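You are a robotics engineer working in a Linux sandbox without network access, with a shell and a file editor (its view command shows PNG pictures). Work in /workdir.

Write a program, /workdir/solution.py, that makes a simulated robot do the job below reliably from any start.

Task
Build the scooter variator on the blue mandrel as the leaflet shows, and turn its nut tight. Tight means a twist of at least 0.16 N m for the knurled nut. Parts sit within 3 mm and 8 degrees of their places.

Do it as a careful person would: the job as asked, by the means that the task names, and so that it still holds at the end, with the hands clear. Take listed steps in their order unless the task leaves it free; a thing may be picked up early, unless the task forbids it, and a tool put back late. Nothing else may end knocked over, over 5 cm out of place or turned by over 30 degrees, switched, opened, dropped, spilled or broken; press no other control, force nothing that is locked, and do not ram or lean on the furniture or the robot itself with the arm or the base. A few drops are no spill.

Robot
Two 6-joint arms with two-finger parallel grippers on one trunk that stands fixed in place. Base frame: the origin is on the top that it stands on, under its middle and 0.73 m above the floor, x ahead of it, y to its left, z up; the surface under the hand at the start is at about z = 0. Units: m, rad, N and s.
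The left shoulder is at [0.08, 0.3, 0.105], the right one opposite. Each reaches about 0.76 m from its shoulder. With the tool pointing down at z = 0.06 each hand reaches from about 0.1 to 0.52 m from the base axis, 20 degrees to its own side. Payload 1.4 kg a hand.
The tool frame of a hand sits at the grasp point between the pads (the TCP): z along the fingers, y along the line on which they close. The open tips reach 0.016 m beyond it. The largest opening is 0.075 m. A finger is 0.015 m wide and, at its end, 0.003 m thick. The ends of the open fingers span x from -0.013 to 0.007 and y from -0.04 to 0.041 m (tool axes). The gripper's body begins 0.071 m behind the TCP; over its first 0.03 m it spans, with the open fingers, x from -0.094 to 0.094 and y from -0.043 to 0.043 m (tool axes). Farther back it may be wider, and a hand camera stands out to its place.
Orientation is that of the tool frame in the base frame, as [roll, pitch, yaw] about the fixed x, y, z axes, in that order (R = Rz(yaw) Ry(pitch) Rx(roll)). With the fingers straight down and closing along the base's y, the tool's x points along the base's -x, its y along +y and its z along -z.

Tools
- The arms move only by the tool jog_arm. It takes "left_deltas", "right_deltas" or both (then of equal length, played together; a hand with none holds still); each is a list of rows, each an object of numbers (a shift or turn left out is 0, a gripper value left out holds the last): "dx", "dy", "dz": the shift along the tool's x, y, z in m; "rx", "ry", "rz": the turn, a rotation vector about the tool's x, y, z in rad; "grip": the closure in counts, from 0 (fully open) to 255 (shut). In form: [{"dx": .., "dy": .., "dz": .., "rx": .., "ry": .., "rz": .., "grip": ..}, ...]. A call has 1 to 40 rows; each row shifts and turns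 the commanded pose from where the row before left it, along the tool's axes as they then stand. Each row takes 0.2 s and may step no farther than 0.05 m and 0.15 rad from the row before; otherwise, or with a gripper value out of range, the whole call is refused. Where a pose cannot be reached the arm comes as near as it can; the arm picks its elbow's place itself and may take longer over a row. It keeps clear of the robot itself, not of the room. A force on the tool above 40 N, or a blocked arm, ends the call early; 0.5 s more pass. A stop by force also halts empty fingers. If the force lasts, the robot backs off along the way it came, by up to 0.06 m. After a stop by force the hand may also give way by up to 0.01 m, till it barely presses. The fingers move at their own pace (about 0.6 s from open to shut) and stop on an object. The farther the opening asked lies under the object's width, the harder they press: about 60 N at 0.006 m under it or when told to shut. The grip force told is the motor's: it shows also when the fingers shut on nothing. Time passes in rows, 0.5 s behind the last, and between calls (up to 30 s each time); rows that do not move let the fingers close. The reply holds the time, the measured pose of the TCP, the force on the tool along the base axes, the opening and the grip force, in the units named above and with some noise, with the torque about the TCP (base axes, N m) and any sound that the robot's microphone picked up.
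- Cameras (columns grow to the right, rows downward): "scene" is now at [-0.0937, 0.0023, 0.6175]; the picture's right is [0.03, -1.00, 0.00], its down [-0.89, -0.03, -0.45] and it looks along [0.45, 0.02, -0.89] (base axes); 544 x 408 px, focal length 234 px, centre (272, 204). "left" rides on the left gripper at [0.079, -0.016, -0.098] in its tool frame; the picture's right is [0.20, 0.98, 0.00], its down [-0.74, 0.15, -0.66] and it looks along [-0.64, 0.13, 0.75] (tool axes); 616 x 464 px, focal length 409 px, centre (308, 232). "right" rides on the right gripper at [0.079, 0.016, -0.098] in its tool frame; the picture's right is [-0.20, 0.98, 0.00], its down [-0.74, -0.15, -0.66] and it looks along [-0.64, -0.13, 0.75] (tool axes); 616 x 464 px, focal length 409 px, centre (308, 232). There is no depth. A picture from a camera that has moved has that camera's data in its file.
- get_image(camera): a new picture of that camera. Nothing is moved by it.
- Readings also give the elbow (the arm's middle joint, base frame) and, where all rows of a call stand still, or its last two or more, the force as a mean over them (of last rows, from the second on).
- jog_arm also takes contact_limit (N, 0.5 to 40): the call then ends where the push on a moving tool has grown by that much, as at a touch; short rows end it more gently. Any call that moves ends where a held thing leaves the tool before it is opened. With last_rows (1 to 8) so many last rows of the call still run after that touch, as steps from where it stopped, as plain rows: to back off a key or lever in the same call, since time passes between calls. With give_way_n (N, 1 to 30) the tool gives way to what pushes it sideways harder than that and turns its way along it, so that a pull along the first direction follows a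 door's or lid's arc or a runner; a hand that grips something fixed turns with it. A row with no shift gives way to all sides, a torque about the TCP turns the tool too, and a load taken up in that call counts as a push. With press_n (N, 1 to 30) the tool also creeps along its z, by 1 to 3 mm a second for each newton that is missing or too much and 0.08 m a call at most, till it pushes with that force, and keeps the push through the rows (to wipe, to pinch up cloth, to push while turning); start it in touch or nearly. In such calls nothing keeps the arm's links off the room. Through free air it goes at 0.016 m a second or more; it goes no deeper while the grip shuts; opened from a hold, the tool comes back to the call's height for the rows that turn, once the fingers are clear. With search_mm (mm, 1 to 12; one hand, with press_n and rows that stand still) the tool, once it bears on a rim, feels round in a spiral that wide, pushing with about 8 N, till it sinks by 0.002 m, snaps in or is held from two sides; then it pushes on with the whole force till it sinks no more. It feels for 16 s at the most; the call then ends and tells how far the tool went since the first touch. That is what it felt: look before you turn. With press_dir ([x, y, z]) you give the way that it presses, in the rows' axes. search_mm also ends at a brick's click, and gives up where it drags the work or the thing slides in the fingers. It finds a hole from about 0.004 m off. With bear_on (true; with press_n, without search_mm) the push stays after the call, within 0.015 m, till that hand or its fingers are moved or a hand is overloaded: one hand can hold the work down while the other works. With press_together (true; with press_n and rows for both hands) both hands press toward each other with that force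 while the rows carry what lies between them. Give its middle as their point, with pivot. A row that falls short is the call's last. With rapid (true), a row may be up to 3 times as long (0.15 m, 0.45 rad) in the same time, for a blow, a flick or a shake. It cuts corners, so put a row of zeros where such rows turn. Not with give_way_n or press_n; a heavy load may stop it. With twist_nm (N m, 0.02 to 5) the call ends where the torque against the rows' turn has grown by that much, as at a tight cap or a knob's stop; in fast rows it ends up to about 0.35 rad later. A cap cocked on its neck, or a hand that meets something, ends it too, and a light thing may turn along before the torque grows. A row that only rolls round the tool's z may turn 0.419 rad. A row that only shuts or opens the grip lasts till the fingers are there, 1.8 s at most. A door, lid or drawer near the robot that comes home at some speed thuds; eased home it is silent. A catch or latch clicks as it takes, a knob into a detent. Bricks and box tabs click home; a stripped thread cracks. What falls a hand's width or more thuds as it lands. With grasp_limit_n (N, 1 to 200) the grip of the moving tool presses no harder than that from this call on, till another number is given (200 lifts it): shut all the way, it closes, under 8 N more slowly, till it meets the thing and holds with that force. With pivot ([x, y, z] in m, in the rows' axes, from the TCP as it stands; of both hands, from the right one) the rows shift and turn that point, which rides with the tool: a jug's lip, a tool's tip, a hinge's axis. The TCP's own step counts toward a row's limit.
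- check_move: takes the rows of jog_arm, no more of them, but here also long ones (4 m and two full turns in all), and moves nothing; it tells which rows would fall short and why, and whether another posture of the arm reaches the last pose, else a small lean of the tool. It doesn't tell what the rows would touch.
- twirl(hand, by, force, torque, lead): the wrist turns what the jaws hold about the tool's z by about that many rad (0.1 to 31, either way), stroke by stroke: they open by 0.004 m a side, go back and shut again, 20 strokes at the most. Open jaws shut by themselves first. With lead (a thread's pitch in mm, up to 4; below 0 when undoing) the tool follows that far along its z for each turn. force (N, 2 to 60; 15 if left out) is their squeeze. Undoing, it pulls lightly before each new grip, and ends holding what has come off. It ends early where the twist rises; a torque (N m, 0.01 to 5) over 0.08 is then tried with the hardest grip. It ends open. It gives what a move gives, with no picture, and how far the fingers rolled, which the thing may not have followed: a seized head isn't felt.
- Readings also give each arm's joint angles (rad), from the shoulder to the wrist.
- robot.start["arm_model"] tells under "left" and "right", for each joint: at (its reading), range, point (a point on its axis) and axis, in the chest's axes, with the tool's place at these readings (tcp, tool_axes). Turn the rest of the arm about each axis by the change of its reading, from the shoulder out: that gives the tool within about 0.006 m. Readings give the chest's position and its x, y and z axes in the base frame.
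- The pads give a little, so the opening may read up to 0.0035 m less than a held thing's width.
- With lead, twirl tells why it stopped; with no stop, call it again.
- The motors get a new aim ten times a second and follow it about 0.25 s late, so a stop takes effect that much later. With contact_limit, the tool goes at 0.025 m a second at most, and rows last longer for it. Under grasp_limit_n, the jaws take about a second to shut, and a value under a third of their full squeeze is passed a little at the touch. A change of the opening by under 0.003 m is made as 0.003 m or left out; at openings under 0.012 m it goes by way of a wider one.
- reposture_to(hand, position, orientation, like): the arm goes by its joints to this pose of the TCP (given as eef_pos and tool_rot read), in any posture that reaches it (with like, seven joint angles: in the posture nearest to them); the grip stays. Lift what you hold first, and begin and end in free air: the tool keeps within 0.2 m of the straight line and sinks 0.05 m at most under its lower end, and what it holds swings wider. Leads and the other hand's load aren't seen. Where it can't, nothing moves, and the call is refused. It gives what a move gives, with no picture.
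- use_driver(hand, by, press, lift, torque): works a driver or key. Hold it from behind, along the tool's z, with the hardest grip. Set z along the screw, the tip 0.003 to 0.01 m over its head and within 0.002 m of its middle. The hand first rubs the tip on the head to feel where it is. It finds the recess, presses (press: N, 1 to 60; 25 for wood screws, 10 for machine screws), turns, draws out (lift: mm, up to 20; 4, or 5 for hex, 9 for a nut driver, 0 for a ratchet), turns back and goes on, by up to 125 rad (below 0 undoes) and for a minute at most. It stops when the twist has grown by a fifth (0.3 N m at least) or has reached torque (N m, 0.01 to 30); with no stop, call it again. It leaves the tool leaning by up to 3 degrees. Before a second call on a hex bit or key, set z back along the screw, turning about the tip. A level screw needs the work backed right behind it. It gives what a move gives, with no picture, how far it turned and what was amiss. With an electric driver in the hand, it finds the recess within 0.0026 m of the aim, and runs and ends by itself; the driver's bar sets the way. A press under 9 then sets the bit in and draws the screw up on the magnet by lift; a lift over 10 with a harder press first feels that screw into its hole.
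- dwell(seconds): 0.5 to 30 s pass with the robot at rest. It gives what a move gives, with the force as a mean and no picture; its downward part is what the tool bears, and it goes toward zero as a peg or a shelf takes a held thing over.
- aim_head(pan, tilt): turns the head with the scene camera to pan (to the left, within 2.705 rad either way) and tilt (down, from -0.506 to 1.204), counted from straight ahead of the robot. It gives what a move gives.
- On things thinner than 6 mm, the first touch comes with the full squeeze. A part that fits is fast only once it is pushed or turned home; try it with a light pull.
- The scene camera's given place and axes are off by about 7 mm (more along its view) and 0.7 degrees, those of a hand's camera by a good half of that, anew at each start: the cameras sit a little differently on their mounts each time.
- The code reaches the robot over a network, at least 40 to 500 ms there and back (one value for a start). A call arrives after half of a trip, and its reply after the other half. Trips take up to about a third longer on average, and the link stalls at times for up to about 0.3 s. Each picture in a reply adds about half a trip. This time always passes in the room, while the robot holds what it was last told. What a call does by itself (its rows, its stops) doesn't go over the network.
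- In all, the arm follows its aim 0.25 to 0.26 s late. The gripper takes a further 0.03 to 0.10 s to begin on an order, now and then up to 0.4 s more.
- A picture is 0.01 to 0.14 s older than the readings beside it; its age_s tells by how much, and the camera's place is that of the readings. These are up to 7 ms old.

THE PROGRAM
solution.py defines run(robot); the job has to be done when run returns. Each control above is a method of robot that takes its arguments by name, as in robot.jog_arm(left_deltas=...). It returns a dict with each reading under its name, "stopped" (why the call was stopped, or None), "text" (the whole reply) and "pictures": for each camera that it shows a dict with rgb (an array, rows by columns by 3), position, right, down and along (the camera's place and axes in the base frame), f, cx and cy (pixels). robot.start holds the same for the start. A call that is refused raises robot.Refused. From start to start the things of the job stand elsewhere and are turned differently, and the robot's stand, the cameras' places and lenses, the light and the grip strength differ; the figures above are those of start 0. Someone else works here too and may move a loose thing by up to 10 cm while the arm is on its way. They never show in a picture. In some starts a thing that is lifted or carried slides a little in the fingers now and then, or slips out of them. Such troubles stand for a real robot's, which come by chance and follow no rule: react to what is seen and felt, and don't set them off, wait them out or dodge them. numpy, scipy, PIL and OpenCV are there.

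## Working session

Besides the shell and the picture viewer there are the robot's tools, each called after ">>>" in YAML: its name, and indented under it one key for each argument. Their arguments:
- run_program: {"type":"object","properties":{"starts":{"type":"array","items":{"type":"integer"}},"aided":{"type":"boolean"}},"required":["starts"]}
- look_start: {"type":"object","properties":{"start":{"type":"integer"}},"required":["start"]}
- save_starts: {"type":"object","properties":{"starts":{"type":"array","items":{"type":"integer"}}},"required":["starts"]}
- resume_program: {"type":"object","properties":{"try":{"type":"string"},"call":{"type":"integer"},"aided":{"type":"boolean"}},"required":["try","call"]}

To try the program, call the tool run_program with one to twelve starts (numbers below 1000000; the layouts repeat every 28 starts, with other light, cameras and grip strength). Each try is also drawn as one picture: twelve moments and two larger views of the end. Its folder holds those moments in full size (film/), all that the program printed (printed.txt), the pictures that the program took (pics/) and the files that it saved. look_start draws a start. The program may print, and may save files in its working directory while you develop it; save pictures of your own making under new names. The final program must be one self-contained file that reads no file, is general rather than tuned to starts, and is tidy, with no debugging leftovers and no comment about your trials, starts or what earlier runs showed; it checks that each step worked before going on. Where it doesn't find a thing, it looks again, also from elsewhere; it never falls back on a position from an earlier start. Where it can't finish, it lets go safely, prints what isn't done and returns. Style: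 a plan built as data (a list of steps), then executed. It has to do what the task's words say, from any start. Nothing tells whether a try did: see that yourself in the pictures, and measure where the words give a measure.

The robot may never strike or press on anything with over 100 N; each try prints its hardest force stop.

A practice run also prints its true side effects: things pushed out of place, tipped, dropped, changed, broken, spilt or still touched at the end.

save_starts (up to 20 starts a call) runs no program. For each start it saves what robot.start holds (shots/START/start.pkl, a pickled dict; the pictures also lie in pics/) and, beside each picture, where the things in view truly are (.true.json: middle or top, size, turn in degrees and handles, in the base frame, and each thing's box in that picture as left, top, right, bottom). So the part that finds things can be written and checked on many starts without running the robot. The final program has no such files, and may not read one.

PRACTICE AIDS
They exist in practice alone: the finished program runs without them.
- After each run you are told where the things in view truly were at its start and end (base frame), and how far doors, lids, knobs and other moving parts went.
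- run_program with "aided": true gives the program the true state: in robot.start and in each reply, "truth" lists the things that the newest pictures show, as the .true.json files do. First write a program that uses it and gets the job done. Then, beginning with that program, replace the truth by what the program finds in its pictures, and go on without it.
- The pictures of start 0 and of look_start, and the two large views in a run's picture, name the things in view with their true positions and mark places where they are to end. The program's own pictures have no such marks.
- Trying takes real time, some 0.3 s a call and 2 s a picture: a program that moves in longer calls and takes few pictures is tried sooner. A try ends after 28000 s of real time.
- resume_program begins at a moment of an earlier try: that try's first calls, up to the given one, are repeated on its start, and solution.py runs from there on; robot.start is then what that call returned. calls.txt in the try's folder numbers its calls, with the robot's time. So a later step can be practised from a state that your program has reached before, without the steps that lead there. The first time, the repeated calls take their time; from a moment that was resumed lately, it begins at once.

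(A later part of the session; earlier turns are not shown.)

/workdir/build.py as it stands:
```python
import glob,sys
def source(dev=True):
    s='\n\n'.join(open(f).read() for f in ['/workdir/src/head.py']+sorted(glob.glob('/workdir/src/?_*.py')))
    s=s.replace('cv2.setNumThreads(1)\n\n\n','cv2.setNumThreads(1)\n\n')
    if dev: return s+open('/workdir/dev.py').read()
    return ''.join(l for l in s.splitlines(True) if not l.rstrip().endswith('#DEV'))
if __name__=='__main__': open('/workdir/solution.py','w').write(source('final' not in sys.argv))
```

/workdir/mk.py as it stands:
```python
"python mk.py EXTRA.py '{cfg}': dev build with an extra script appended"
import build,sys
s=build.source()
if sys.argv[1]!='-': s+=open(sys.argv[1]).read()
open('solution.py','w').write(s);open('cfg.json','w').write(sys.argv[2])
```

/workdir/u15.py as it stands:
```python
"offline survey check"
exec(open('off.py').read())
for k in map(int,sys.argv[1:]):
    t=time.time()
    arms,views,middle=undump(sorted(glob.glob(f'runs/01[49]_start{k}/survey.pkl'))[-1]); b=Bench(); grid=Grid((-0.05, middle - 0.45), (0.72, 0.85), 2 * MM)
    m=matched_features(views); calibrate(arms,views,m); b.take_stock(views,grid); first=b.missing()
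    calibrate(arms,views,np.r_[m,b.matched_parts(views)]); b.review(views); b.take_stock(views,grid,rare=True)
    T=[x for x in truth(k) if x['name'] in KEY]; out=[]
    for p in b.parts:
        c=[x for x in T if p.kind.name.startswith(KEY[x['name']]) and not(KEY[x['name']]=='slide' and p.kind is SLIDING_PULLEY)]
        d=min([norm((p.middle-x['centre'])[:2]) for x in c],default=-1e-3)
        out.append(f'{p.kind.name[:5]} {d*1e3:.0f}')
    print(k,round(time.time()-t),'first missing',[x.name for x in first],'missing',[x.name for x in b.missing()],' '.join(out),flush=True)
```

```bash
cd /workdir && cat src/l_handle.py src/z_plan.py; sed -i "s#for t in json.load(open(f'shots/{k}/#for t in json.load(open(f'shots/{k%28}/#" off.py; (timeout 500 python u15.py 34 35 36 38 42 29 31 > o1.txt 2>&1 &)
```

```text
# ---------------------------------------------------------------- handling things

class Handler(Watcher):
    """Picks parts up, puts them down, and moves them about till the left arm can take them to the mandrel."""

    def __init__(self, robot):
        super().__init__(robot)
        self.needed = []

    def travel(self, arm, tool, stay_above=False):
        arm.travel(arm.joints(tool), self.bench.obstacles(arm.held), stay_above)

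    def pick(self, arm, part, plan):
        """Looks at the part from just outside its grip, takes it and lifts it."""
        kind, tool, on_part = part.kind, plan.pick.tool, plan.grip.tool
        part.pose, outside, arm.width = tool @ on_part.inv(), entry(tool, kind), plan.grip.width
        arm.mishaps.append(tool)
        arm.grip(arm.width + OPENING)
        self.travel(arm, tool.shifted(outside))
        for attempt in range(4):
            arm.settle(tool.shifted(outside), side=outside, anew=attempt == 0)
            view = arm.look()
            if part.aloft:
                self.see_stack(view, part)
            self.see_part(part, view)
            tool = part.pose @ on_part
            error = tool.shifted(outside) - arm.pose()
            if norm(error[:2]) < 2.5 * MM and norm(error[3:]) < 3 * DEG:
                break
        if norm(tool.p - plan.pick.tool.p) > 6 * MM and not is_roomy(arm, tool, arm.width, self.bench.obstacles(part)):
            raise Trouble(f'the {kind.name} has been moved')
        if kind is FIXED_PULLEY:
            tool = tool @ Pose([2 * MM, 0, 0])
        arm.way_out = [tool.shifted(outside)]
        arm.go_straight(tool, 8 * MM)
        note('at grip', (tool - arm.pose()) * 1e3)  #DEV
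        arm.settle(tool, (1.5 * MM, 1.5 * MM), tries=5, side=outside, learn=0.1)
        note('at grip', (tool - arm.pose()) * 1e3)  #DEV
        if norm(tool(TIPS) - arm.pose()(TIPS)) > 4 * MM:
            raise Trouble(f'something is in the way at the {kind.name}')
        arm.grip(0)
        meant, got, middle = on_part.inv(), arm.pose().inv() @ part.pose, kind.shape.middle
        twist = np.r_[got(middle) - meant(middle), (got - meant)[3:]] * [1, 0, 1, 0, 1, 0]
        arm.held, arm.in_hand, part.score = part, nudge_about(meant, twist, meant(middle)), 0.0
        note('gap', round(arm.gap * 1e3, 1), arm.width * 1e3)  #DEV
        if not arm.is_holding():
            raise Trouble(f'the {kind.name} was missed')
        lift = max(35 * MM, SHAFT_TOP + 8 * MM - part.pose.p[2]) if part.aloft else 35 * MM
        arm.way_out, part.aloft = [arm.pose().raised(lift)], False
        arm.go_straight(arm.way_out[0], 7 * MM, learn=0.2)
        arm.way_out, arm.mishaps = [], arm.mishaps[:-1]
        self.see_hold(arm, arm.look(), first=True)

    def place_for_held(self, arm, *goals):
        """How to put the held part down at the first of these goals that allows it."""
        obstacles = self.bench.obstacles(arm.held)
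        for goal in goals:
            place = plan_place(arm, arm.hold(), goal, obstacles)
            if place.tool:
                return place
        raise Trouble(f'the {arm.held.kind.name} is held askew')

    def let_go(self, arm, lift, back=()):
        """Opens the fingers and takes them away, first through these joint readings; the part is yet to be seen."""
        part = arm.held
        arm.grip(arm.width + (OPENING if back else LET_GO))
        part.lost, arm.held = True, None
        if back:
            arm.follow(back)
        tool = arm.pose().shifted(entry(arm.pose(), part.kind) * (part.kind is FIXED_PULLEY))
        arm.way_out = [tool, *arm.way_out[-1:]]
        if part.kind is FIXED_PULLEY:
            arm.go_straight(tool, 7 * MM)
        arm.go_straight(tool.raised(lift), 10 * MM)
        arm.way_out = []

    def put_down(self, arm, *goals):
        part, place = arm.held, self.place_for_held(arm, *goals)
        self.travel(arm, place.tool.raised(goals[0].lift))
        arm.settle(place.tool.raised(goals[0].lift), (3 * MM, 3 * MM), tries=1)
        self.see_hold(arm, arm.look())
        place = self.place_for_held(arm, narrowed(goals[0], place.part), *goals)
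        arm.go_straight(place.tool.raised(place.spare + 8 * MM), 8 * MM, learn=0.2)
        arm.go_straight(place.tool.raised(place.spare), 4 * MM)
        note('put down', (arm.pose() - place.tool) * 1e3)  #DEV
        part.pose, part.staged = part.kind.settled(arm.pose() @ arm.in_hand), True
        self.let_go(arm, goals[0].lift)
        self.see_part(part, arm.look())

    def lay_aside(self, arm):
        """Puts the held part down on a free place, in the best attitude that its hold allows."""
        goals = [list(self.staging_goals(arm.held.kind, spot)) for spot in self.free_spots(arm.held, arm)]
        if not goals:
            raise Trouble(f'there is no room for the {arm.held.kind.name}')
        self.put_down(arm, *itertools.chain(*zip(*goals)))

    # ------------------------------------------------ moving parts to better places

    def free_spots(self, part, arm):
        """Roomy places on the bench that this arm and the left one reach well, away from those that must stay free."""
        ground = self.bench.ground
        room = cKDTree(self.bench.obstacles(part)[:, :2]).query(ground)[0] - part.kind.shape.radius
        far = np.array([norm(ground - one.base[:2]) for one in (self.left, arm)])
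        cost = (1.5 * fade(room, 0.1, 0.02) + 3 * fade(room, 0.03, 0.012) + 9 * (room < 0.012)
                + np.minimum((abs(far - 0.3) / 0.15).max(0) ** 2, 4) + 9 * (norm(ground - part.middle[:2]) < 0.03)
                + sum(9 * (norm(ground - place[:2]) < 0.14) for place in self.needed))
        for _ in range(5):
            if cost.min() < 9:
                spot = ground[cost.argmin()]
                cost = cost + 9 * (norm(ground - spot) < 0.05)
                yield spot

    def staging_goals(self, kind, spot, grip=None):
        """Ways to lay the part there: ready for this grip, as it is fitted, so that it tips so, or any way that is left."""
        outward = bearing(spot - self.left.base[:2])
        yaws = [rot_z(outward + (turn + half) * DEG) for turn in (0, -20, 20, -40, 40) for half in (0, 180)]
        tilts = [exp([*axis, 0]) for axis in ring(14 * DEG, 4)]
        upright = [yaw @ kind.usual[0] for yaw in yaws]
        ready = [R for R in upright if grip and picks(self.left, kind, kind.resting(R, spot), grip)[0].min() < 0.4]
        for attitudes in (ready or upright, upright, [yaw @ tilt @ kind.usual[0] for yaw in yaws for tilt in tilts],
                          [yaw @ R for yaw in yaws for R in kind.usual[1:] + kind.rare if R is not OVERTURNED]):
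            if attitudes:
                yield Goal(alike(kind, [kind.resting(R, spot) for R in attitudes]), 36 * MM)

    def staging_plan(self, part, grip):
        obstacles = self.bench.obstacles(part)
        arms = [arm for arm in self.arms if arm.bench_tint is not None and can_pick(arm, part.kind, part.pose, obstacles)]
        for level in range(4):
            options = []
            for arm in arms:
                for spot in self.free_spots(part, arm):
                    goal = next(itertools.islice(self.staging_goals(part.kind, spot, grip), level, None), None)
                    plan = goal and plan_move(arm, part.kind, part.pose, goal, obstacles, 2.5)
                    if plan:
                        options.append((plan.cost + 0.3 * (arm is self.right), arm, plan, goal))
                        break
            if options:
                return min(options, key=lambda option: option[0])[1:]
        return None

    def stage(self, part, grip=None):
        """Moves a part to where the left arm can take it well, with this grip; tells whether there was a way to."""
        found = part.kind is not FIXED_PULLEY and self.staging_plan(part, grip)
        if not found:
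            return False
        arm, plan, goal = found
        note('stage', part.kind.name, arm.name, part.kind.grips.index(plan.grip), round(plan.cost, 2), plan.place.spare, part.pose.p * 1e3, plan.place.tool.p * 1e3)  #DEV
        if arm is self.right:
            self.left.park(self.bench.obstacles())
        self.pick(arm, part, plan)
        self.put_down(arm, narrowed(goal, plan.place.part), goal)
        if arm is self.right:
            arm.park(self.bench.obstacles())
        return True

    def make_room(self):
        """Moves away, while the stack is still low, the small parts that it would shut in later."""
        loose = [part for part in self.bench.parts if part.kind in KIT and not part.fitted]
        foot = self.surveyed.p
        later = np.r_[self.bench.obstacles(*loose), column(foot, foot + 0.07 * UP, 0.055), column(foot, foot + 0.105 * UP, 0.046)]
        for part in loose:
            if part.kind in (ROLLER, RAMP_PLATE, SLIDE, SPACER, NUT) and not part.staged and norm(part.middle - foot) < 0.22:
                if not any(can_pick(arm, part.kind, part.pose, later, 1.2) for arm in self.arms):
                    self.stage(part)

    def hindrance(self, part, goal):
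        """The loose part that is most in the way of taking this one to its goal."""
        loose = [other for other in self.bench.parts if other.kind in KIT and not other.fitted and other is not part]
        plan = plan_move(self.left, part.kind, part.pose, goal, self.bench.obstacles(part, *loose))
        if not plan or not loose:
            return None
        q = self.left.joints(plan.pick.tool.shifted(entry(plan.pick.tool, part.kind) / 2))
        self.needed = [plan.pick.tool([-0.03, 0, -0.06])]
        return min(loose, key=lambda other: self.left.clearance(q, plan.grip.width + OPENING, other.pose(other.kind.shape.skin)))

    def prepare(self, kind, goal):
        """A loose part of this kind and the plan that takes it to the goal; parts are moved about till there is one."""
        for attempt in range(5):
            parts = sorted(self.bench.all(kind, False), key=lambda part: (not part.staged, norm(part.middle - self.left.base)))
            best = plainest_place(self.left, kind, goal, nearby(self.bench.obstacles(*parts), goal.poses.p[0]))
            for part in parts:
                patient = attempt < 2 and part.is_usual() and (not part.staged or kind is SLIDE)
                limit = max(1.35, best.cost + 0.45) if patient else 3.0
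                plan = plan_move(self.left, kind, part.pose, goal, self.bench.obstacles(part), limit)
                if plan:
                    self.needed = []
                    return part, plan
            if not any(self.stage(part, best.grip) for part in parts):
                for part in parts:
                    part.staged = True
                    if not plan_move(self.left, kind, part.pose, goal, self.bench.obstacles(part)):
                        other = self.hindrance(part, goal)
                        if other and self.stage(other):
                            break
        raise lost(parts[0], 'cannot be taken to its place')

    # ------------------------------------------------ after a trouble

    def withdraw(self, arm):
        """Takes the hand out of whatever it is in, and finds out whether it still holds its part."""
        arm.read(self.robot.dwell(seconds=1))
        if arm.held and not arm.is_holding():
            arm.held.pose, arm.held.lost = arm.pose() @ arm.in_hand, True
            arm.held = None
        if arm.way_out and not arm.held:
            arm.grip(min(arm.gap, arm.width) + LET_GO)
        while arm.way_out:
            arm.go_straight(arm.way_out.pop(0), 8 * MM)

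    def recover(self):
        """Frees the hands and looks again at the place of the trouble, till all parts are known once more."""
        places = [arm.pose().p for arm in self.arms if arm.pose().p[2] < 0.2]
        for arm in self.arms:
            self.withdraw(arm)
            if arm.held and arm.held.kind is not FIXED_PULLEY:
                self.lay_aside(arm)
        if not self.mandrel or self.left.held:
            return
        self.right.park(self.bench.obstacles())
        self.left.grip(0)
        gone = [part for part in self.bench.parts if part.lost or part.aloft]
        for part in gone:
            part.lost, part.fitted = True, False
        places = [part.middle for part in gone] or places
        if any(norm((place - self.surveyed.p)[:2]) < 0.08 for place in places):
            views = self.stack_views()
            places = [part.middle for part in gone if not (views and self.find_on_stack(part, views))]
        self.bench.parts = [part for part in self.bench.parts if not part.lost]
        try:
            for place in places:
                self.look_round(place)
            self.look_for_missing()
        finally:
            self.bench.parts += [part for part in gone if part.lost and part.kind in self.bench.missing()]

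    def clear_hands(self):
        """Puts down whatever is held and takes the hands away."""
        for arm in self.arms:
            for action in (self.withdraw, lambda one: one.held and self.lay_aside(one),
                           lambda one: one.park(self.bench.obstacles(one.held))):
                try:
                    action(arm)
                except Trouble as trouble:
                    print(f'While clearing the hands: {trouble}.')
# ---------------------------------------------------------------- the plan

Step = namedtuple('Step', 'name action arguments')
ATTEMPTS = 8

PLAN = [
    Step('find the parts', Builder.survey, ()),
    Step('make room round the mandrel', Builder.make_room, ()),
    Step('put on the fixed pulley', Builder.put_on, (FIXED_PULLEY,)),
    Step('put on the shim', Builder.put_on, (SHIM,)),
    Step('put on the boss', Builder.put_on, (BOSS,)),
    Step('make room round the stack', Builder.make_room, ()),
    Step('put on the sliding pulley', Builder.put_on, (SLIDING_PULLEY,)),
    *(Step(f'put in roller {number} of 6', Builder.put_on, (ROLLER, number)) for number in range(1, 7)),
    Step('check the rollers', Builder.inspect, (ROLLER,)),
    Step('put on the ramp plate', Builder.put_on, (RAMP_PLATE,)),
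    Step('true up the ramp plate', Builder.true_up_ramp, ()),
    *(Step(f'put on slide {number} of 3', Builder.put_on, (SLIDE, number)) for number in range(1, 4)),
    Step('put on the spacer', Builder.put_on, (SPACER,)),
    Step('start the nut', Builder.start_nut, ()),
    Step('turn the nut tight', Builder.tighten, ()),
]


def carry_out(builder, step):
    """Tries a step, and again after each trouble; tells whether it got done."""
    for attempt in range(ATTEMPTS):
        try:
            if attempt:
                builder.recover()
            step.action(builder, *step.arguments)
            return True
        except (Trouble, builder.robot.Refused) as trouble:
            print(f'{step.name}: {trouble}.')
            note('TROUBLE', trouble)  #DEV
    return False


def run(robot):
    builder, undone = Builder(robot), []
    for number, step in enumerate(PLAN):
        builder = checkpoint(builder, number)  #DEV
        if builder is None: return  #DEV
        if number < builder.first: continue  #DEV
        if not carry_out(builder, step):
            undone = PLAN[number:]
            break
    builder.clear_hands()
    print('Not done: ' + '; '.join(step.name for step in undone) if undone else 'The variator is built and its nut is tight.')
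```

```bash
cd /workdir && cat src/m_build.py
```

```text
# ---------------------------------------------------------------- building

THREAD_LEAD = 1.75 * MM / (2 * np.pi)
PULLEY_HANDLES = (grips(4, (40, 0, 44), (0, 1, 0), -UP, (20, 0, 40, -20, -40), (3,))
                  + [grip for side in (1, -1) for grip in grips(4, (-44.2, 0, 28), (side, 0, 0), -UP, (20, 0, 40), (2,), 0.2)])
POST_ABOVE_SEAT = 14.5 * MM
RIMS = {FIXED_PULLEY: SHAFT_TOP - 9 * MM, SLIDING_PULLEY: SEATS[BOSS] + BOSS.shape.height}
ASIDES = [(0, 0), *ring(1.3 * MM, 4), *ring(2.6 * MM, 6, 0.5)]
HELD_UP = 3.3 * MM
TIGHT_TWIST = 0.25


class Builder(Handler):
    """Puts the parts on the mandrel and turns the nut."""

    def goal(self, kind):
        seats = self.seats(kind)
        if kind not in SEATS:
            return Goal(alike(kind, seats), 33 * MM, 5 * MM if kind is ROLLER else 3 * MM)
        lift = SHAFT_TOP + 8 * MM - SEATS[kind]
        if kind is NUT:
            return Goal(Pose.stack([seats[0] @ spin(bearing(seats[0].p - self.left.base) + 35 * DEG - seats[0].yaw)]), lift)
        return Goal(alike(kind, seats), lift, lift / 3)

    def fetch(self, kind):
        """Brings a part of this kind over the stack; tells how to put it on its seat."""
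        arm, goals = self.left, [self.goal(kind)]
        if not arm.held:
            if kind is FIXED_PULLEY:
                self.see_fins(self.bench.all(kind)[0])
            part, plan = self.prepare(kind, goals[0])
            goals.insert(0, narrowed(goals[0], plan.place.part))
            note('plan', kind.name, kind.grips.index(plan.grip), round(plan.cost, 2), plan.place.spare, arm.joints(plan.pick.tool), arm.joints(plan.place.tool))  #DEV
            if kind.large:
                arm.grip(plan.grip.width + OPENING)
                self.travel(arm, plan.place.tool.raised(goals[0].lift + 4 * MM))
                arm.settle(plan.place.tool.raised(goals[0].lift), tries=1, anew=True)
                self.see_stack(arm.look())
            self.pick(arm, part, plan)
        place = self.place_for_held(arm, *goals, goals[-1]._replace(drop=goals[-1].drop + 4 * MM))
        arm.mishaps.append(place.tool)
        self.travel(arm, place.tool.raised(goals[0].lift + 4 * MM), stay_above=True)
        arm.way_out = [arm.pose()]
        return place

    def aim(self, arm, place, lift, within, inward=0.0):
        """Brings the held part over its seat, by pictures that show both; tells how to put it there."""
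        part, kind, tool = arm.held, arm.held.kind, place.tool
        for attempt in range(7):
            view, wanted = arm.look(), tool @ arm.in_hand
            self.see_hold(arm, view)
            if not kind.large:
                self.see_stack(view, part)
            seat = nearest_alike(kind, self.seats(kind), wanted)
            tool, over = seat @ arm.in_hand.inv(), self.above(seat.shifted(-inward * seat.R[:, 0]), lift)
            error = (over(kind.shape.middle) - part.middle) @ rot_z(-arm.side * arm.q[0])
            askew = norm((seat - part.pose)[3:])
            note('aim', error * 1e3, round(askew / DEG, 1))  #DEV
            if attempt and (abs(error) < (*within, 2.5 * MM)).all() and askew < 2 * DEG:
                break
            if attempt == 0:
                arm.go_straight((over @ arm.in_hand.inv()).raised(5 * MM))
            arm.settle(over @ arm.in_hand.inv(), within, arm.in_hand(kind.shape.middle), anew=attempt == 0)
        else:
            if norm(error[:2]) > 3 * MM:
                raise Trouble(f'the {kind.name} does not come over its seat')
        better = plan_place(arm, arm.hold(), narrowed(self.goal(kind), seat), self.bench.obstacles(part))
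        return better if better.tool else place._replace(tool=tool, part=seat)

    def sink(self, arm, tool, height):
        """Lowers the tool to a height over this pose; tells by how much it is held up."""
        arm.go_straight(self.above(tool, height), 4 * MM)
        note('sink', round(height * 1e3), (arm.pose() - self.above(tool, height)) * 1e3, _R.last['left_contact_force'])  #DEV
        return (arm.pose().p - self.above(tool, height).p)[2]

    def wiggle_down(self, arm, tool, height):
        """Lowers the held ring to a height, wiggling it for as long as that helps; tells by how much it is held up."""
        before, short = np.inf, self.sink(arm, tool, height)
        while HELD_UP < short < before - MM:
            press = self.above(tool, max(height - 2 * MM, height + short - 7 * MM))
            arm.follow([arm.joints(press.shifted([*xy, 0])) for xy in [*ring(4 * MM, 10), (0, 0)]])
            before, short = short, self.sink(arm, tool, height)
        return short

    def lower(self, arm, tool, heights):
        """Lowers the held ring down the shaft through these heights; where it sticks, it is set down anew, a little aside."""
        for height in heights:
            asides, aim = list(ASIDES), tool
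            while (short := self.wiggle_down(arm, aim, height)) > HELD_UP:
                if not asides:
                    raise Trouble(f'the {arm.held.kind.name} does not go down the shaft')
                aim = tool.shifted([*asides.pop(0), 0])
                arm.go_straight(self.above(aim, height + short + 9 * MM), 4 * MM)
                arm.settle(self.above(aim, height + short + 4 * MM), (0.7 * MM, 0.7 * MM), tries=3, learn=0)
            tool = aim.shifted((arm.pose().p - self.above(aim, height).p) * [0.5, 0.5, 0])

    def thread(self, arm, place):
        """Takes the held ring down the shaft to its seat."""
        top = RIMS.get(arm.held.kind, SHAFT_TOP) - SEATS[arm.held.kind]
        place = self.aim(arm, place, top + 5 * MM, (0.9 * MM, 0.8 * MM))
        self.lower(arm, place.tool, [*np.arange(top - 7 * MM, place.spare + 3 * MM, -10 * MM), place.spare])
        return place

    def nest(self, arm, place):
        """Lowers the held roller into its pocket."""
        for _ in range(5):
            place = self.aim(arm, place, 18 * MM, (0.8 * MM, 0.6 * MM))
            if self.sink(arm, place.tool, place.spare) < 3 * MM:
                return place
            arm.go_straight(self.above(place.tool, 22 * MM), 6 * MM)
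        raise Trouble('the roller does not go into its pocket')

    def straddle(self, arm, place):
        """Lowers the held slide over its post, leans it on the post and lets it down into the notch."""
        for _ in range(4):
            place = self.aim(arm, place, POST_ABOVE_SEAT + 3 * MM, (0.8 * MM, 0.7 * MM), 2 * MM)
            tool, level = place.tool, place.part.R[:, :2] * MM
            if self.sink(arm, tool.shifted(level @ (-2, 0)), POST_ABOVE_SEAT - 5 * MM) < 2.5 * MM:
                for lean in ((2.5, 0), (4, 1.5), (4, -1.5), (1, 0)):
                    arm.go_straight(self.above(tool.shifted(level @ lean), POST_ABOVE_SEAT - 4 * MM), 2 * MM)
                    if self.sink(arm, tool.shifted(level @ lean), place.spare) + place.spare / 2 < HELD_UP:
                        return place
            if CFG.get('peek'): self.see_hold(arm, arm.look())  #DEV
            arm.go_straight(arm.pose().raised(12 * MM), 6 * MM)
        raise Trouble('the slide does not go onto its post')

    def put_on(self, kind, count=1):
        """Takes parts of this kind to their seats till so many are on the stack."""
        arm = self.left
        while len(self.bench.all(kind, True)) < count:
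            if kind not in SEATS:
                self.bring_seat_in_reach(kind)
            place = {ROLLER: self.nest, SLIDE: self.straddle}.get(kind, self.thread)(arm, self.fetch(kind))
            part = arm.held
            part.pose, way_out = place.part, arm.way_out
            self.let_go(arm, 20 * MM)
            if kind is not FIXED_PULLEY:
                arm.way_out = way_out
            self.see_seated(part, arm.look())
            arm.mishaps = []
            arm.go_straight(arm.pose().raised(max(self.goal(kind).lift - 20 * MM if kind in SEATS else 0, 15 * MM)), 14 * MM)
            arm.way_out = []

    def inspect(self, kind):
        """Looks at all the parts of this kind from several sides, and puts anew any that is not in its seat."""
        for _ in range(3):
            self.put_on(kind, KIT[kind])
            views = self.stack_views()
            for part in self.bench.all(kind) if views else ():
                part.fitted = False
                if not self.find_on_stack(part, views):
                    raise lost(part, 'has left its seat')
            if not self.bench.all(kind, False):
                return
        raise Trouble(f'a {kind.name} does not stay in its seat')

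    # ------------------------------------------------ turning things on the shaft

    def turned(self, pose, turn, lead=0.0):
        """The pose, taken round the shaft (clockwise from above if turn > 0) and down the thread."""
        base = self.mandrel.pose
        return base @ Pose(-turn * lead * UP, rot_z(-turn)) @ base.inv() @ pose

    def stroke(self, tool, turn, lead=0.0, step=0.1):
        """The joint readings, as far as the arm has them, that take the tool round the shaft."""
        angles = np.linspace(0, turn, int(abs(turn) / step) + 2)[1:]
        path = self.left.joints(Pose.stack([self.turned(tool, angle, lead) for angle in angles]))
        return list(path[:np.argmax(np.r_[self.left.leeway(path), -1] < 0.02)])

    def turning_hold(self, part, choices, turn):
        """The best hold on a part of the stack from which the hand can turn it so far; its tool is None if there is none."""
        def judge(tool):
            return crowding(min(self.left.clearance(self.left.joints(self.turned(tool, share * turn).raised(lift)),
                                                    choices[0].width + OPENING, obstacles if share == 0 else others)
                                for share in (0, 0.5, 1) for lift in (0, 20 * MM))), 0.0

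        obstacles, others = self.bench.obstacles(), self.bench.obstacles(*self.turning_parts())
        poses = alike(part.kind, [part.pose])
        tools = Pose.stack([poses[k] @ grip.tool for grip in choices for k in range(len(poses.p))])
        costs = np.max([strain(self.left, self.turned(tools, share * turn), (0, 25 * MM * UP))
                        for share in np.linspace(0, 1, 5)], 0)
        return best_hold(self.left, costs + np.repeat([grip.cost for grip in choices], len(poses.p)), tools, judge, 3.0)

    def turning_parts(self):
        return [part for part in self.stack() if part.kind in (SLIDING_PULLEY, ROLLER, RAMP_PLATE, SLIDE)]

    def turn(self, part, choices, turn, along):
        """Turns a part of the stack, and some others along with it; tells whether the arm has a way to."""
        arm, hold = self.left, self.turning_hold(part, choices, turn)
        if not hold.tool:
            return False
        on_part, arm.width = part.pose.inv() @ hold.tool, choices[0].width
        arm.grip(arm.width + OPENING)
        self.travel(arm, self.above(hold.tool, 25 * MM))
        arm.settle(self.above(hold.tool, 20 * MM), anew=True)
        self.see_stack(arm.look())
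        tool = part.pose @ on_part
        arm.way_out = [self.above(tool, 25 * MM)]
        arm.go_straight(tool, 6 * MM)
        arm.settle(tool, tries=2, learn=0.1)
        arm.grip(0, grasp_limit_n=15)
        arm.way_out = [self.above(self.turned(tool, turn), 25 * MM)]
        arm.follow(self.stroke(arm.pose(), turn))
        arm.grip(arm.width + LET_GO, grasp_limit_n=200)
        for other in along:
            other.pose = self.turned(other.pose, turn)
        arm.go_straight(arm.way_out.pop())
        self.see_stack(arm.look())
        return True

    def bring_seat_in_reach(self, kind):
        """Turns the sliding pulley, by a post, its wall or the ramp plate, till the arm reaches a free seat well."""
        def awkwardness(turn):
            goal = self.goal(kind)
            around = np.concatenate([others] + [self.turned(part.pose, turn)(part.kind.shape.skin) for part in along])
            return plainest_place(self.left, kind, goal._replace(poses=self.turned(goal.poses, turn)), around).cost

        along = self.turning_parts()
        others = nearby(self.bench.obstacles(*along), self.surveyed.p)
        handle, = self.bench.all(RAMP_PLATE, True) or self.bench.all(SLIDING_PULLEY)
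        if kind is SLIDE and not self.bench.all(SLIDE, True) or (now := awkwardness(0)) < (1.2 if kind is ROLLER else 0.9):
            return
        cost, rest = min((awkwardness(turn * DEG) + abs(turn) / 600, turn) for turn in range(-150, 181, 30))
        note('turn', rest, now, cost)  #DEV
        for stroke in (90, 90, 60, 60, 60, 30, 30, 30) if cost < now - 0.1 else ():
            turn = np.clip(rest, -stroke, stroke)
            if turn and self.turn(handle, PULLEY_HANDLES if kind is ROLLER else RAMP_PLATE.grips, turn * DEG, along):
                rest -= turn

    def true_up_ramp(self):
        """Turns the ramp plate till the posts stand in the middle of its notches."""
        (ramp,), (pulley,) = self.bench.all(RAMP_PLATE), self.bench.all(SLIDING_PULLEY)
        for _ in range(4):
            askew = wrap(ramp.pose.yaw - pulley.pose.yaw, RAMP_PLATE.period)
            note('ramp askew', askew / DEG)  #DEV
            if abs(askew) < 1.3 * DEG or not self.turn(ramp, RAMP_PLATE.grips, askew, [ramp]):
                break

    def start_nut(self):
        """Sets the nut on the thread and turns it in by a stroke."""
        arm = self.left
        if self.bench.all(NUT, True):
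            return
        place = self.aim(arm, self.fetch(NUT), SHAFT_TOP + 5 * MM - SEATS[NUT], (0.8 * MM, 0.7 * MM))
        self.lower(arm, place.tool, [10 * MM])
        path = self.stroke(self.above(place.tool, 6 * MM), 100 * DEG, THREAD_LEAD)
        arm.follow(path)
        arm.go_straight(arm.pose().raised(0.5 * MM))
        arm.held.pose = arm.pose() @ arm.in_hand
        self.let_go(arm, 20 * MM, [arm.joints(arm.pose(q).raised(4 * MM)) for q in path[::-2]])
        self.see_nut(arm.look())
        arm.mishaps = []

    def turn_nut(self, tool, turn, squeeze):
        """One stroke on the nut, and the way back; tells by how much the twist grew, and whether that stopped it."""
        arm, path = self.left, self.stroke(tool, turn, THREAD_LEAD, 0.08)
        arm.way_out = [self.above(tool, 25 * MM)]
        arm.settle(tool, (1.5 * MM, 1.5 * MM), tries=2, learn=0)
        arm.grip(0, grasp_limit_n=squeeze)
        if not arm.is_holding():
            raise Trouble('the nut was missed')
        reply = arm.follow(path, twist_nm=TIGHT_TWIST)
        done = int(np.argmin([abs(q - arm.q).max() for q in path]))
        note('stroke', done, len(path), round(arm.gap * 1e3, 1), (arm.pose() - arm.pose(path[done])) * 1e3, reply['left_ft_torque'], reply['left_grasp_force'], reply['stopped'])  #DEV
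        arm.grip(arm.width + 16 * MM, grasp_limit_n=200)
        arm.follow(path[:done:2][::-1] + [arm.joints(tool)])
        arm.anchor()
        return bool(reply['stopped'])

    def tighten(self):
        """Turns the nut down, stroke by stroke, till it is in its seat and has twice stopped the hand by its twist."""
        self.start_nut()
        arm, (nut,) = self.left, self.bench.all(NUT)
        for turn in np.array([140, 110, 80, 50]) * DEG:
            hold = self.turning_hold(nut, NUT.grips, turn)
            if hold.tool:
                break
        else:
            raise Trouble('the nut is out of reach')
        on_axis, arm.width, stops = Pose(nut.pose.p).inv() @ hold.tool, NUT.grips[0].width, 0
        squeeze = 30
        arm.grip(arm.width + 16 * MM)
        self.travel(arm, self.above(hold.tool, 20 * MM))
        arm.go_straight(self.above(hold.tool, 3 * MM))
        for _ in range(int(60 / turn)):
            height = self.see_nut(arm.look())
            stopped = self.turn_nut(Pose(nut.pose.p) @ on_axis, turn, squeeze)
            stops = stops + 1 if stopped and height < 1.2 * MM else 0
            squeeze = min(squeeze + 6 * (height < 0.5 * MM and not stopped), 60)
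            if stops == 2:
                return
        raise Trouble('the nut does not get tight')
```

```bash
cd /workdir && sleep 200; cat o1.txt; cat dev.py
```

```text
34 23 first missing [] missing [] slidi 2 ramp  1 mandr 1 fixed 0 shim 1 space 1 rolle 1 nut -1 rolle 1 slide 2 rolle 1 rolle 0 rolle 1 slide 1 rolle 1 boss 0 slide 1
35 20 first missing [] missing [] ramp  2 slidi 3 mandr 1 fixed 1 space 3 shim 2 rolle 3 boss 2 nut -1 rolle 1 rolle 4 rolle 4 rolle 2 rolle 1 slide 2 slide 2 slide 3
36 20 first missing [] missing [] slidi 1 mandr 2 ramp  1 fixed 0 space 0 shim 1 rolle 1 rolle 1 rolle 1 nut -1 rolle 1 rolle 1 rolle 0 boss 1 slide 0 slide 0 slide 0
38 20 first missing [] missing [] slidi 2 ramp  2 mandr 1 fixed 2 space 2 shim 3 rolle 3 rolle 1 rolle 2 nut -1 slide 3 boss 3 rolle 2 rolle 1 rolle 2 slide 2 slide 2
42 22 first missing [] missing [] slidi 2 ramp  0 mandr 2 fixed 1 space 0 shim -1 boss 2 nut 2 rolle 1 rolle 1 rolle 1 slide 196 slide 1 rolle 1 rolle 273 slide 1 rolle 1
29 21 first missing [] missing [] slidi 1 ramp  1 mandr 2 fixed 0 shim 0 space 1 rolle 1 rolle 1 rolle 0 slide 0 boss 1 rolle 0 slide 0 rolle 1 rolle 1 nut -1 slide 0
31 24 first missing [] missing [] slidi 1 ramp  1 mandr 1 fixed 2 space 1 shim 1 rolle 0 rolle 2 slide -1 slide -1 boss 1 nut 2 slide -1 rolle 1 rolle 2 rolle 1 rolle 3


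# ================= development harness (not in the final file)
import pickle, sys, time, io, os
np.set_printoptions(precision=1, suppress=True, linewidth=220)
_LOG = []
def note(*a):
    with open('notes.txt', 'a') as f: print(f'[{_R.n if _R else 0} {_R.clock if _R else 0:.0f}]', *a, file=f)
_R = None
def joints(tag, arm, *a):
    if _R:
        with open('joints.pkl', 'ab') as f: pickle.dump((tag, _R.n, arm.name, arm.q, arm.command, bool(arm.held) and arm.held.kind.name, *a), f)
class _P(pickle.Pickler):
    def persistent_id(self, o):
        if isinstance(o, _Robot): return 'robot'
        if type(o).__name__ == 'Kind': return 'kind:' + o.name
        if isinstance(o, type) and globals().get(o.__name__) is o: return 'class:' + o.__name__
    def reducer_override(self, o):
        if globals().get(type(o).__name__) is type(o) and type(o).__name__ in ('Pose', 'Arm', 'View', 'Part', 'Bench', 'Builder', 'Grid'):
            return object.__new__, (type(o),), o.__dict__
        return NotImplemented
class _U(pickle.Unpickler):
    def persistent_load(self, k):
        if k == 'robot': return _R
        if k.startswith('kind:'): return [x for x in globals().values() if type(x).__name__ == 'Kind' and x.name == k[5:]][0]
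        return globals()[k[6:]]
def dump(name, o):
    with open(name + '.pkl', 'wb') as f: _P(f).dump(o)
def undump(path):
    with open(path, 'rb') as f: return _U(f).load()
class _Robot:
    def __init__(s, r): s.r, s.start, s.Refused, s.n, s.clock, s.truth = r, r.start, r.Refused, 0, 0, None
    def __getattr__(s, k):
        def call(**kw):
            s.n += 1
            o = getattr(s.r, k)(**kw); s.clock = o.get('clock', s.clock); s.last = o
            if o.get('truth'): s.truth = o['truth']
            tail = o['text'].split('head pan')[-1].split('\n', 1)[1:] if 'head pan' in o['text'] else [o['text'][:80]]
            with open('texts.txt', 'a') as f: print(s.n, s.clock, k, o['text'].split('clock')[0][:300].replace('\n', ' | ') if 'clock' in o['text'] else '', '||', ''.join(tail)[:400].replace('\n', ' | '), [x[:600] for x in o['text'].split('\n') if 'sound' in x or 'heard' in x or 'short' in x or 'of reach' in x] or '', file=f)
            return o
        return call
import json, glob
CFG = json.load(open('/workdir/cfg.json')) if os.path.exists('/workdir/cfg.json') else {}
def start_number(): return int(os.getcwd().split('start')[-1].split('_')[0])
def cached(job):
    path = f'/workdir/cache/{start_number()}.pkl'
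    if not CFG.get('cache') or not os.path.exists(path): return False
    arms, job.bench, job.middle = undump(path); job.grid = Grid((-0.05, job.middle - 0.45), (0.72, 0.85), 2 * MM)
    for a, b in zip(job.arms, arms): a.offsets, a.shift, a.mount, a.bench_tint = b.offsets, b.shift, b.mount, b.bench_tint
    for p in job.bench.parts: p.staged = False; job.bench.ground = np.r_[job.bench.ground, p.middle[None, :2]] if p.kind in KIT else job.bench.ground
    job.bench.clutter = np.r_[job.bench.clutter, beyond_survey(job.middle)]
    job.begin_stack()
    return True
def checkpoint(job, number):
    if number == 0:
        job.first = 0
        if CFG.get('resume'):
            job = undump('/workdir/runs/' + CFG['resume']); _R.n = job.calls
            for a in job.arms: a.read(_R.start) if 'left_eef_pos' in _R.start else 0
    elif number > job.first:
        job.first, job.calls = number, _R.n; dump(f'job{number}_call{_R.n}', job)
    if number >= job.first: note('=====', number, PLAN[number].name)
    return None if number > CFG.get('last', 99) else job
def overlay(view, shape, pose, screens=(), zoom=300, pad=14):
    uv = view.project(pose(shape.hull.corners)); lo = np.clip(uv.min(0) - pad, 0, view.size - 30).astype(int); hi = np.clip(uv.max(0) + pad, lo + 30, view.size).astype(int)
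    im = view.rgb[lo[1]:hi[1], lo[0]:hi[0], ::-1]; im = (255 * (im / max(120, np.percentile(im, 99.5))).clip(0, 1) ** .7).astype(np.uint8); z = zoom / max(im.shape[:2]); im = cv2.resize(im, None, fx=z, fy=z, interpolation=cv2.INTER_CUBIC)
    for u in (view.project(pose(visible_edges(shape, pose, view, screens)[0])) - lo + .5) * z - .5: cv2.circle(im, tuple(np.round(u * 4).astype(int)), 3, (255, 0, 255), -1, cv2.LINE_AA, 2)
    return im[::-1, ::-1].copy()
def show(tag, view, thing, found, screens=(), before=None):
    shape = thing.kind.shape if hasattr(thing, 'kind') else thing; before = before or thing.pose; name = thing.kind.name if hasattr(thing, 'kind') else ''
    d = np.r_[(found.pose(shape.middle) - before(shape.middle)) * 1e3, (found.pose - before)[3:] / DEG]
    if tag == 'hold': d = np.r_[d[:3] @ view.tool.R, d[3:] @ view.tool.R]
    note(tag, name, round(found.score, 2), found.count, d)
    if not _R: return
    os.makedirs('ov', exist_ok=True); im = overlay(view, shape, found.pose, screens, 380); cv2.putText(im, f'{_R.n} {tag} {found.score:.2f}', (3, 14), 0, .5, (0, 255, 255)); cv2.imwrite(f'ov/{_R.n:04d}_{tag}.jpg', im)
    if CFG.get('views'): dump(f'ov/{_R.n:04d}_{tag}', (view, thing if name else None, found.pose, before))
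    for t in (_R.truth or []) if name and tag != 'stack' else []:
        if name in t['name'] and 'rest' not in t['name'] and norm(found.pose(shape.middle) - t['centre']) < .03: note('   truth', (found.pose(shape.middle) - t['centre']) * 1e3, 'tilt', t['tilt'], round(angle_between(found.pose.R[:, 2], UP) / DEG, 1), 'yaw', t['yaw'], round(found.pose.yaw / DEG, 1))
_run = run
def run(robot):
    global _R
    _R = _Robot(robot); t = time.time()
    try: _run(_R)
    except Exception:
        import traceback; note(traceback.format_exc()); raise
ATTEMPTS = CFG.get('attempts', ATTEMPTS)
```

```bash
cd /workdir && cp -r src bak/src_2050 && python mk.py - '{"views":1,"peek":1,"attempts":5}'; df -h /workdir | tail -1
```

```text
/dev/vda        252G  9.2G   73G  12% /
```

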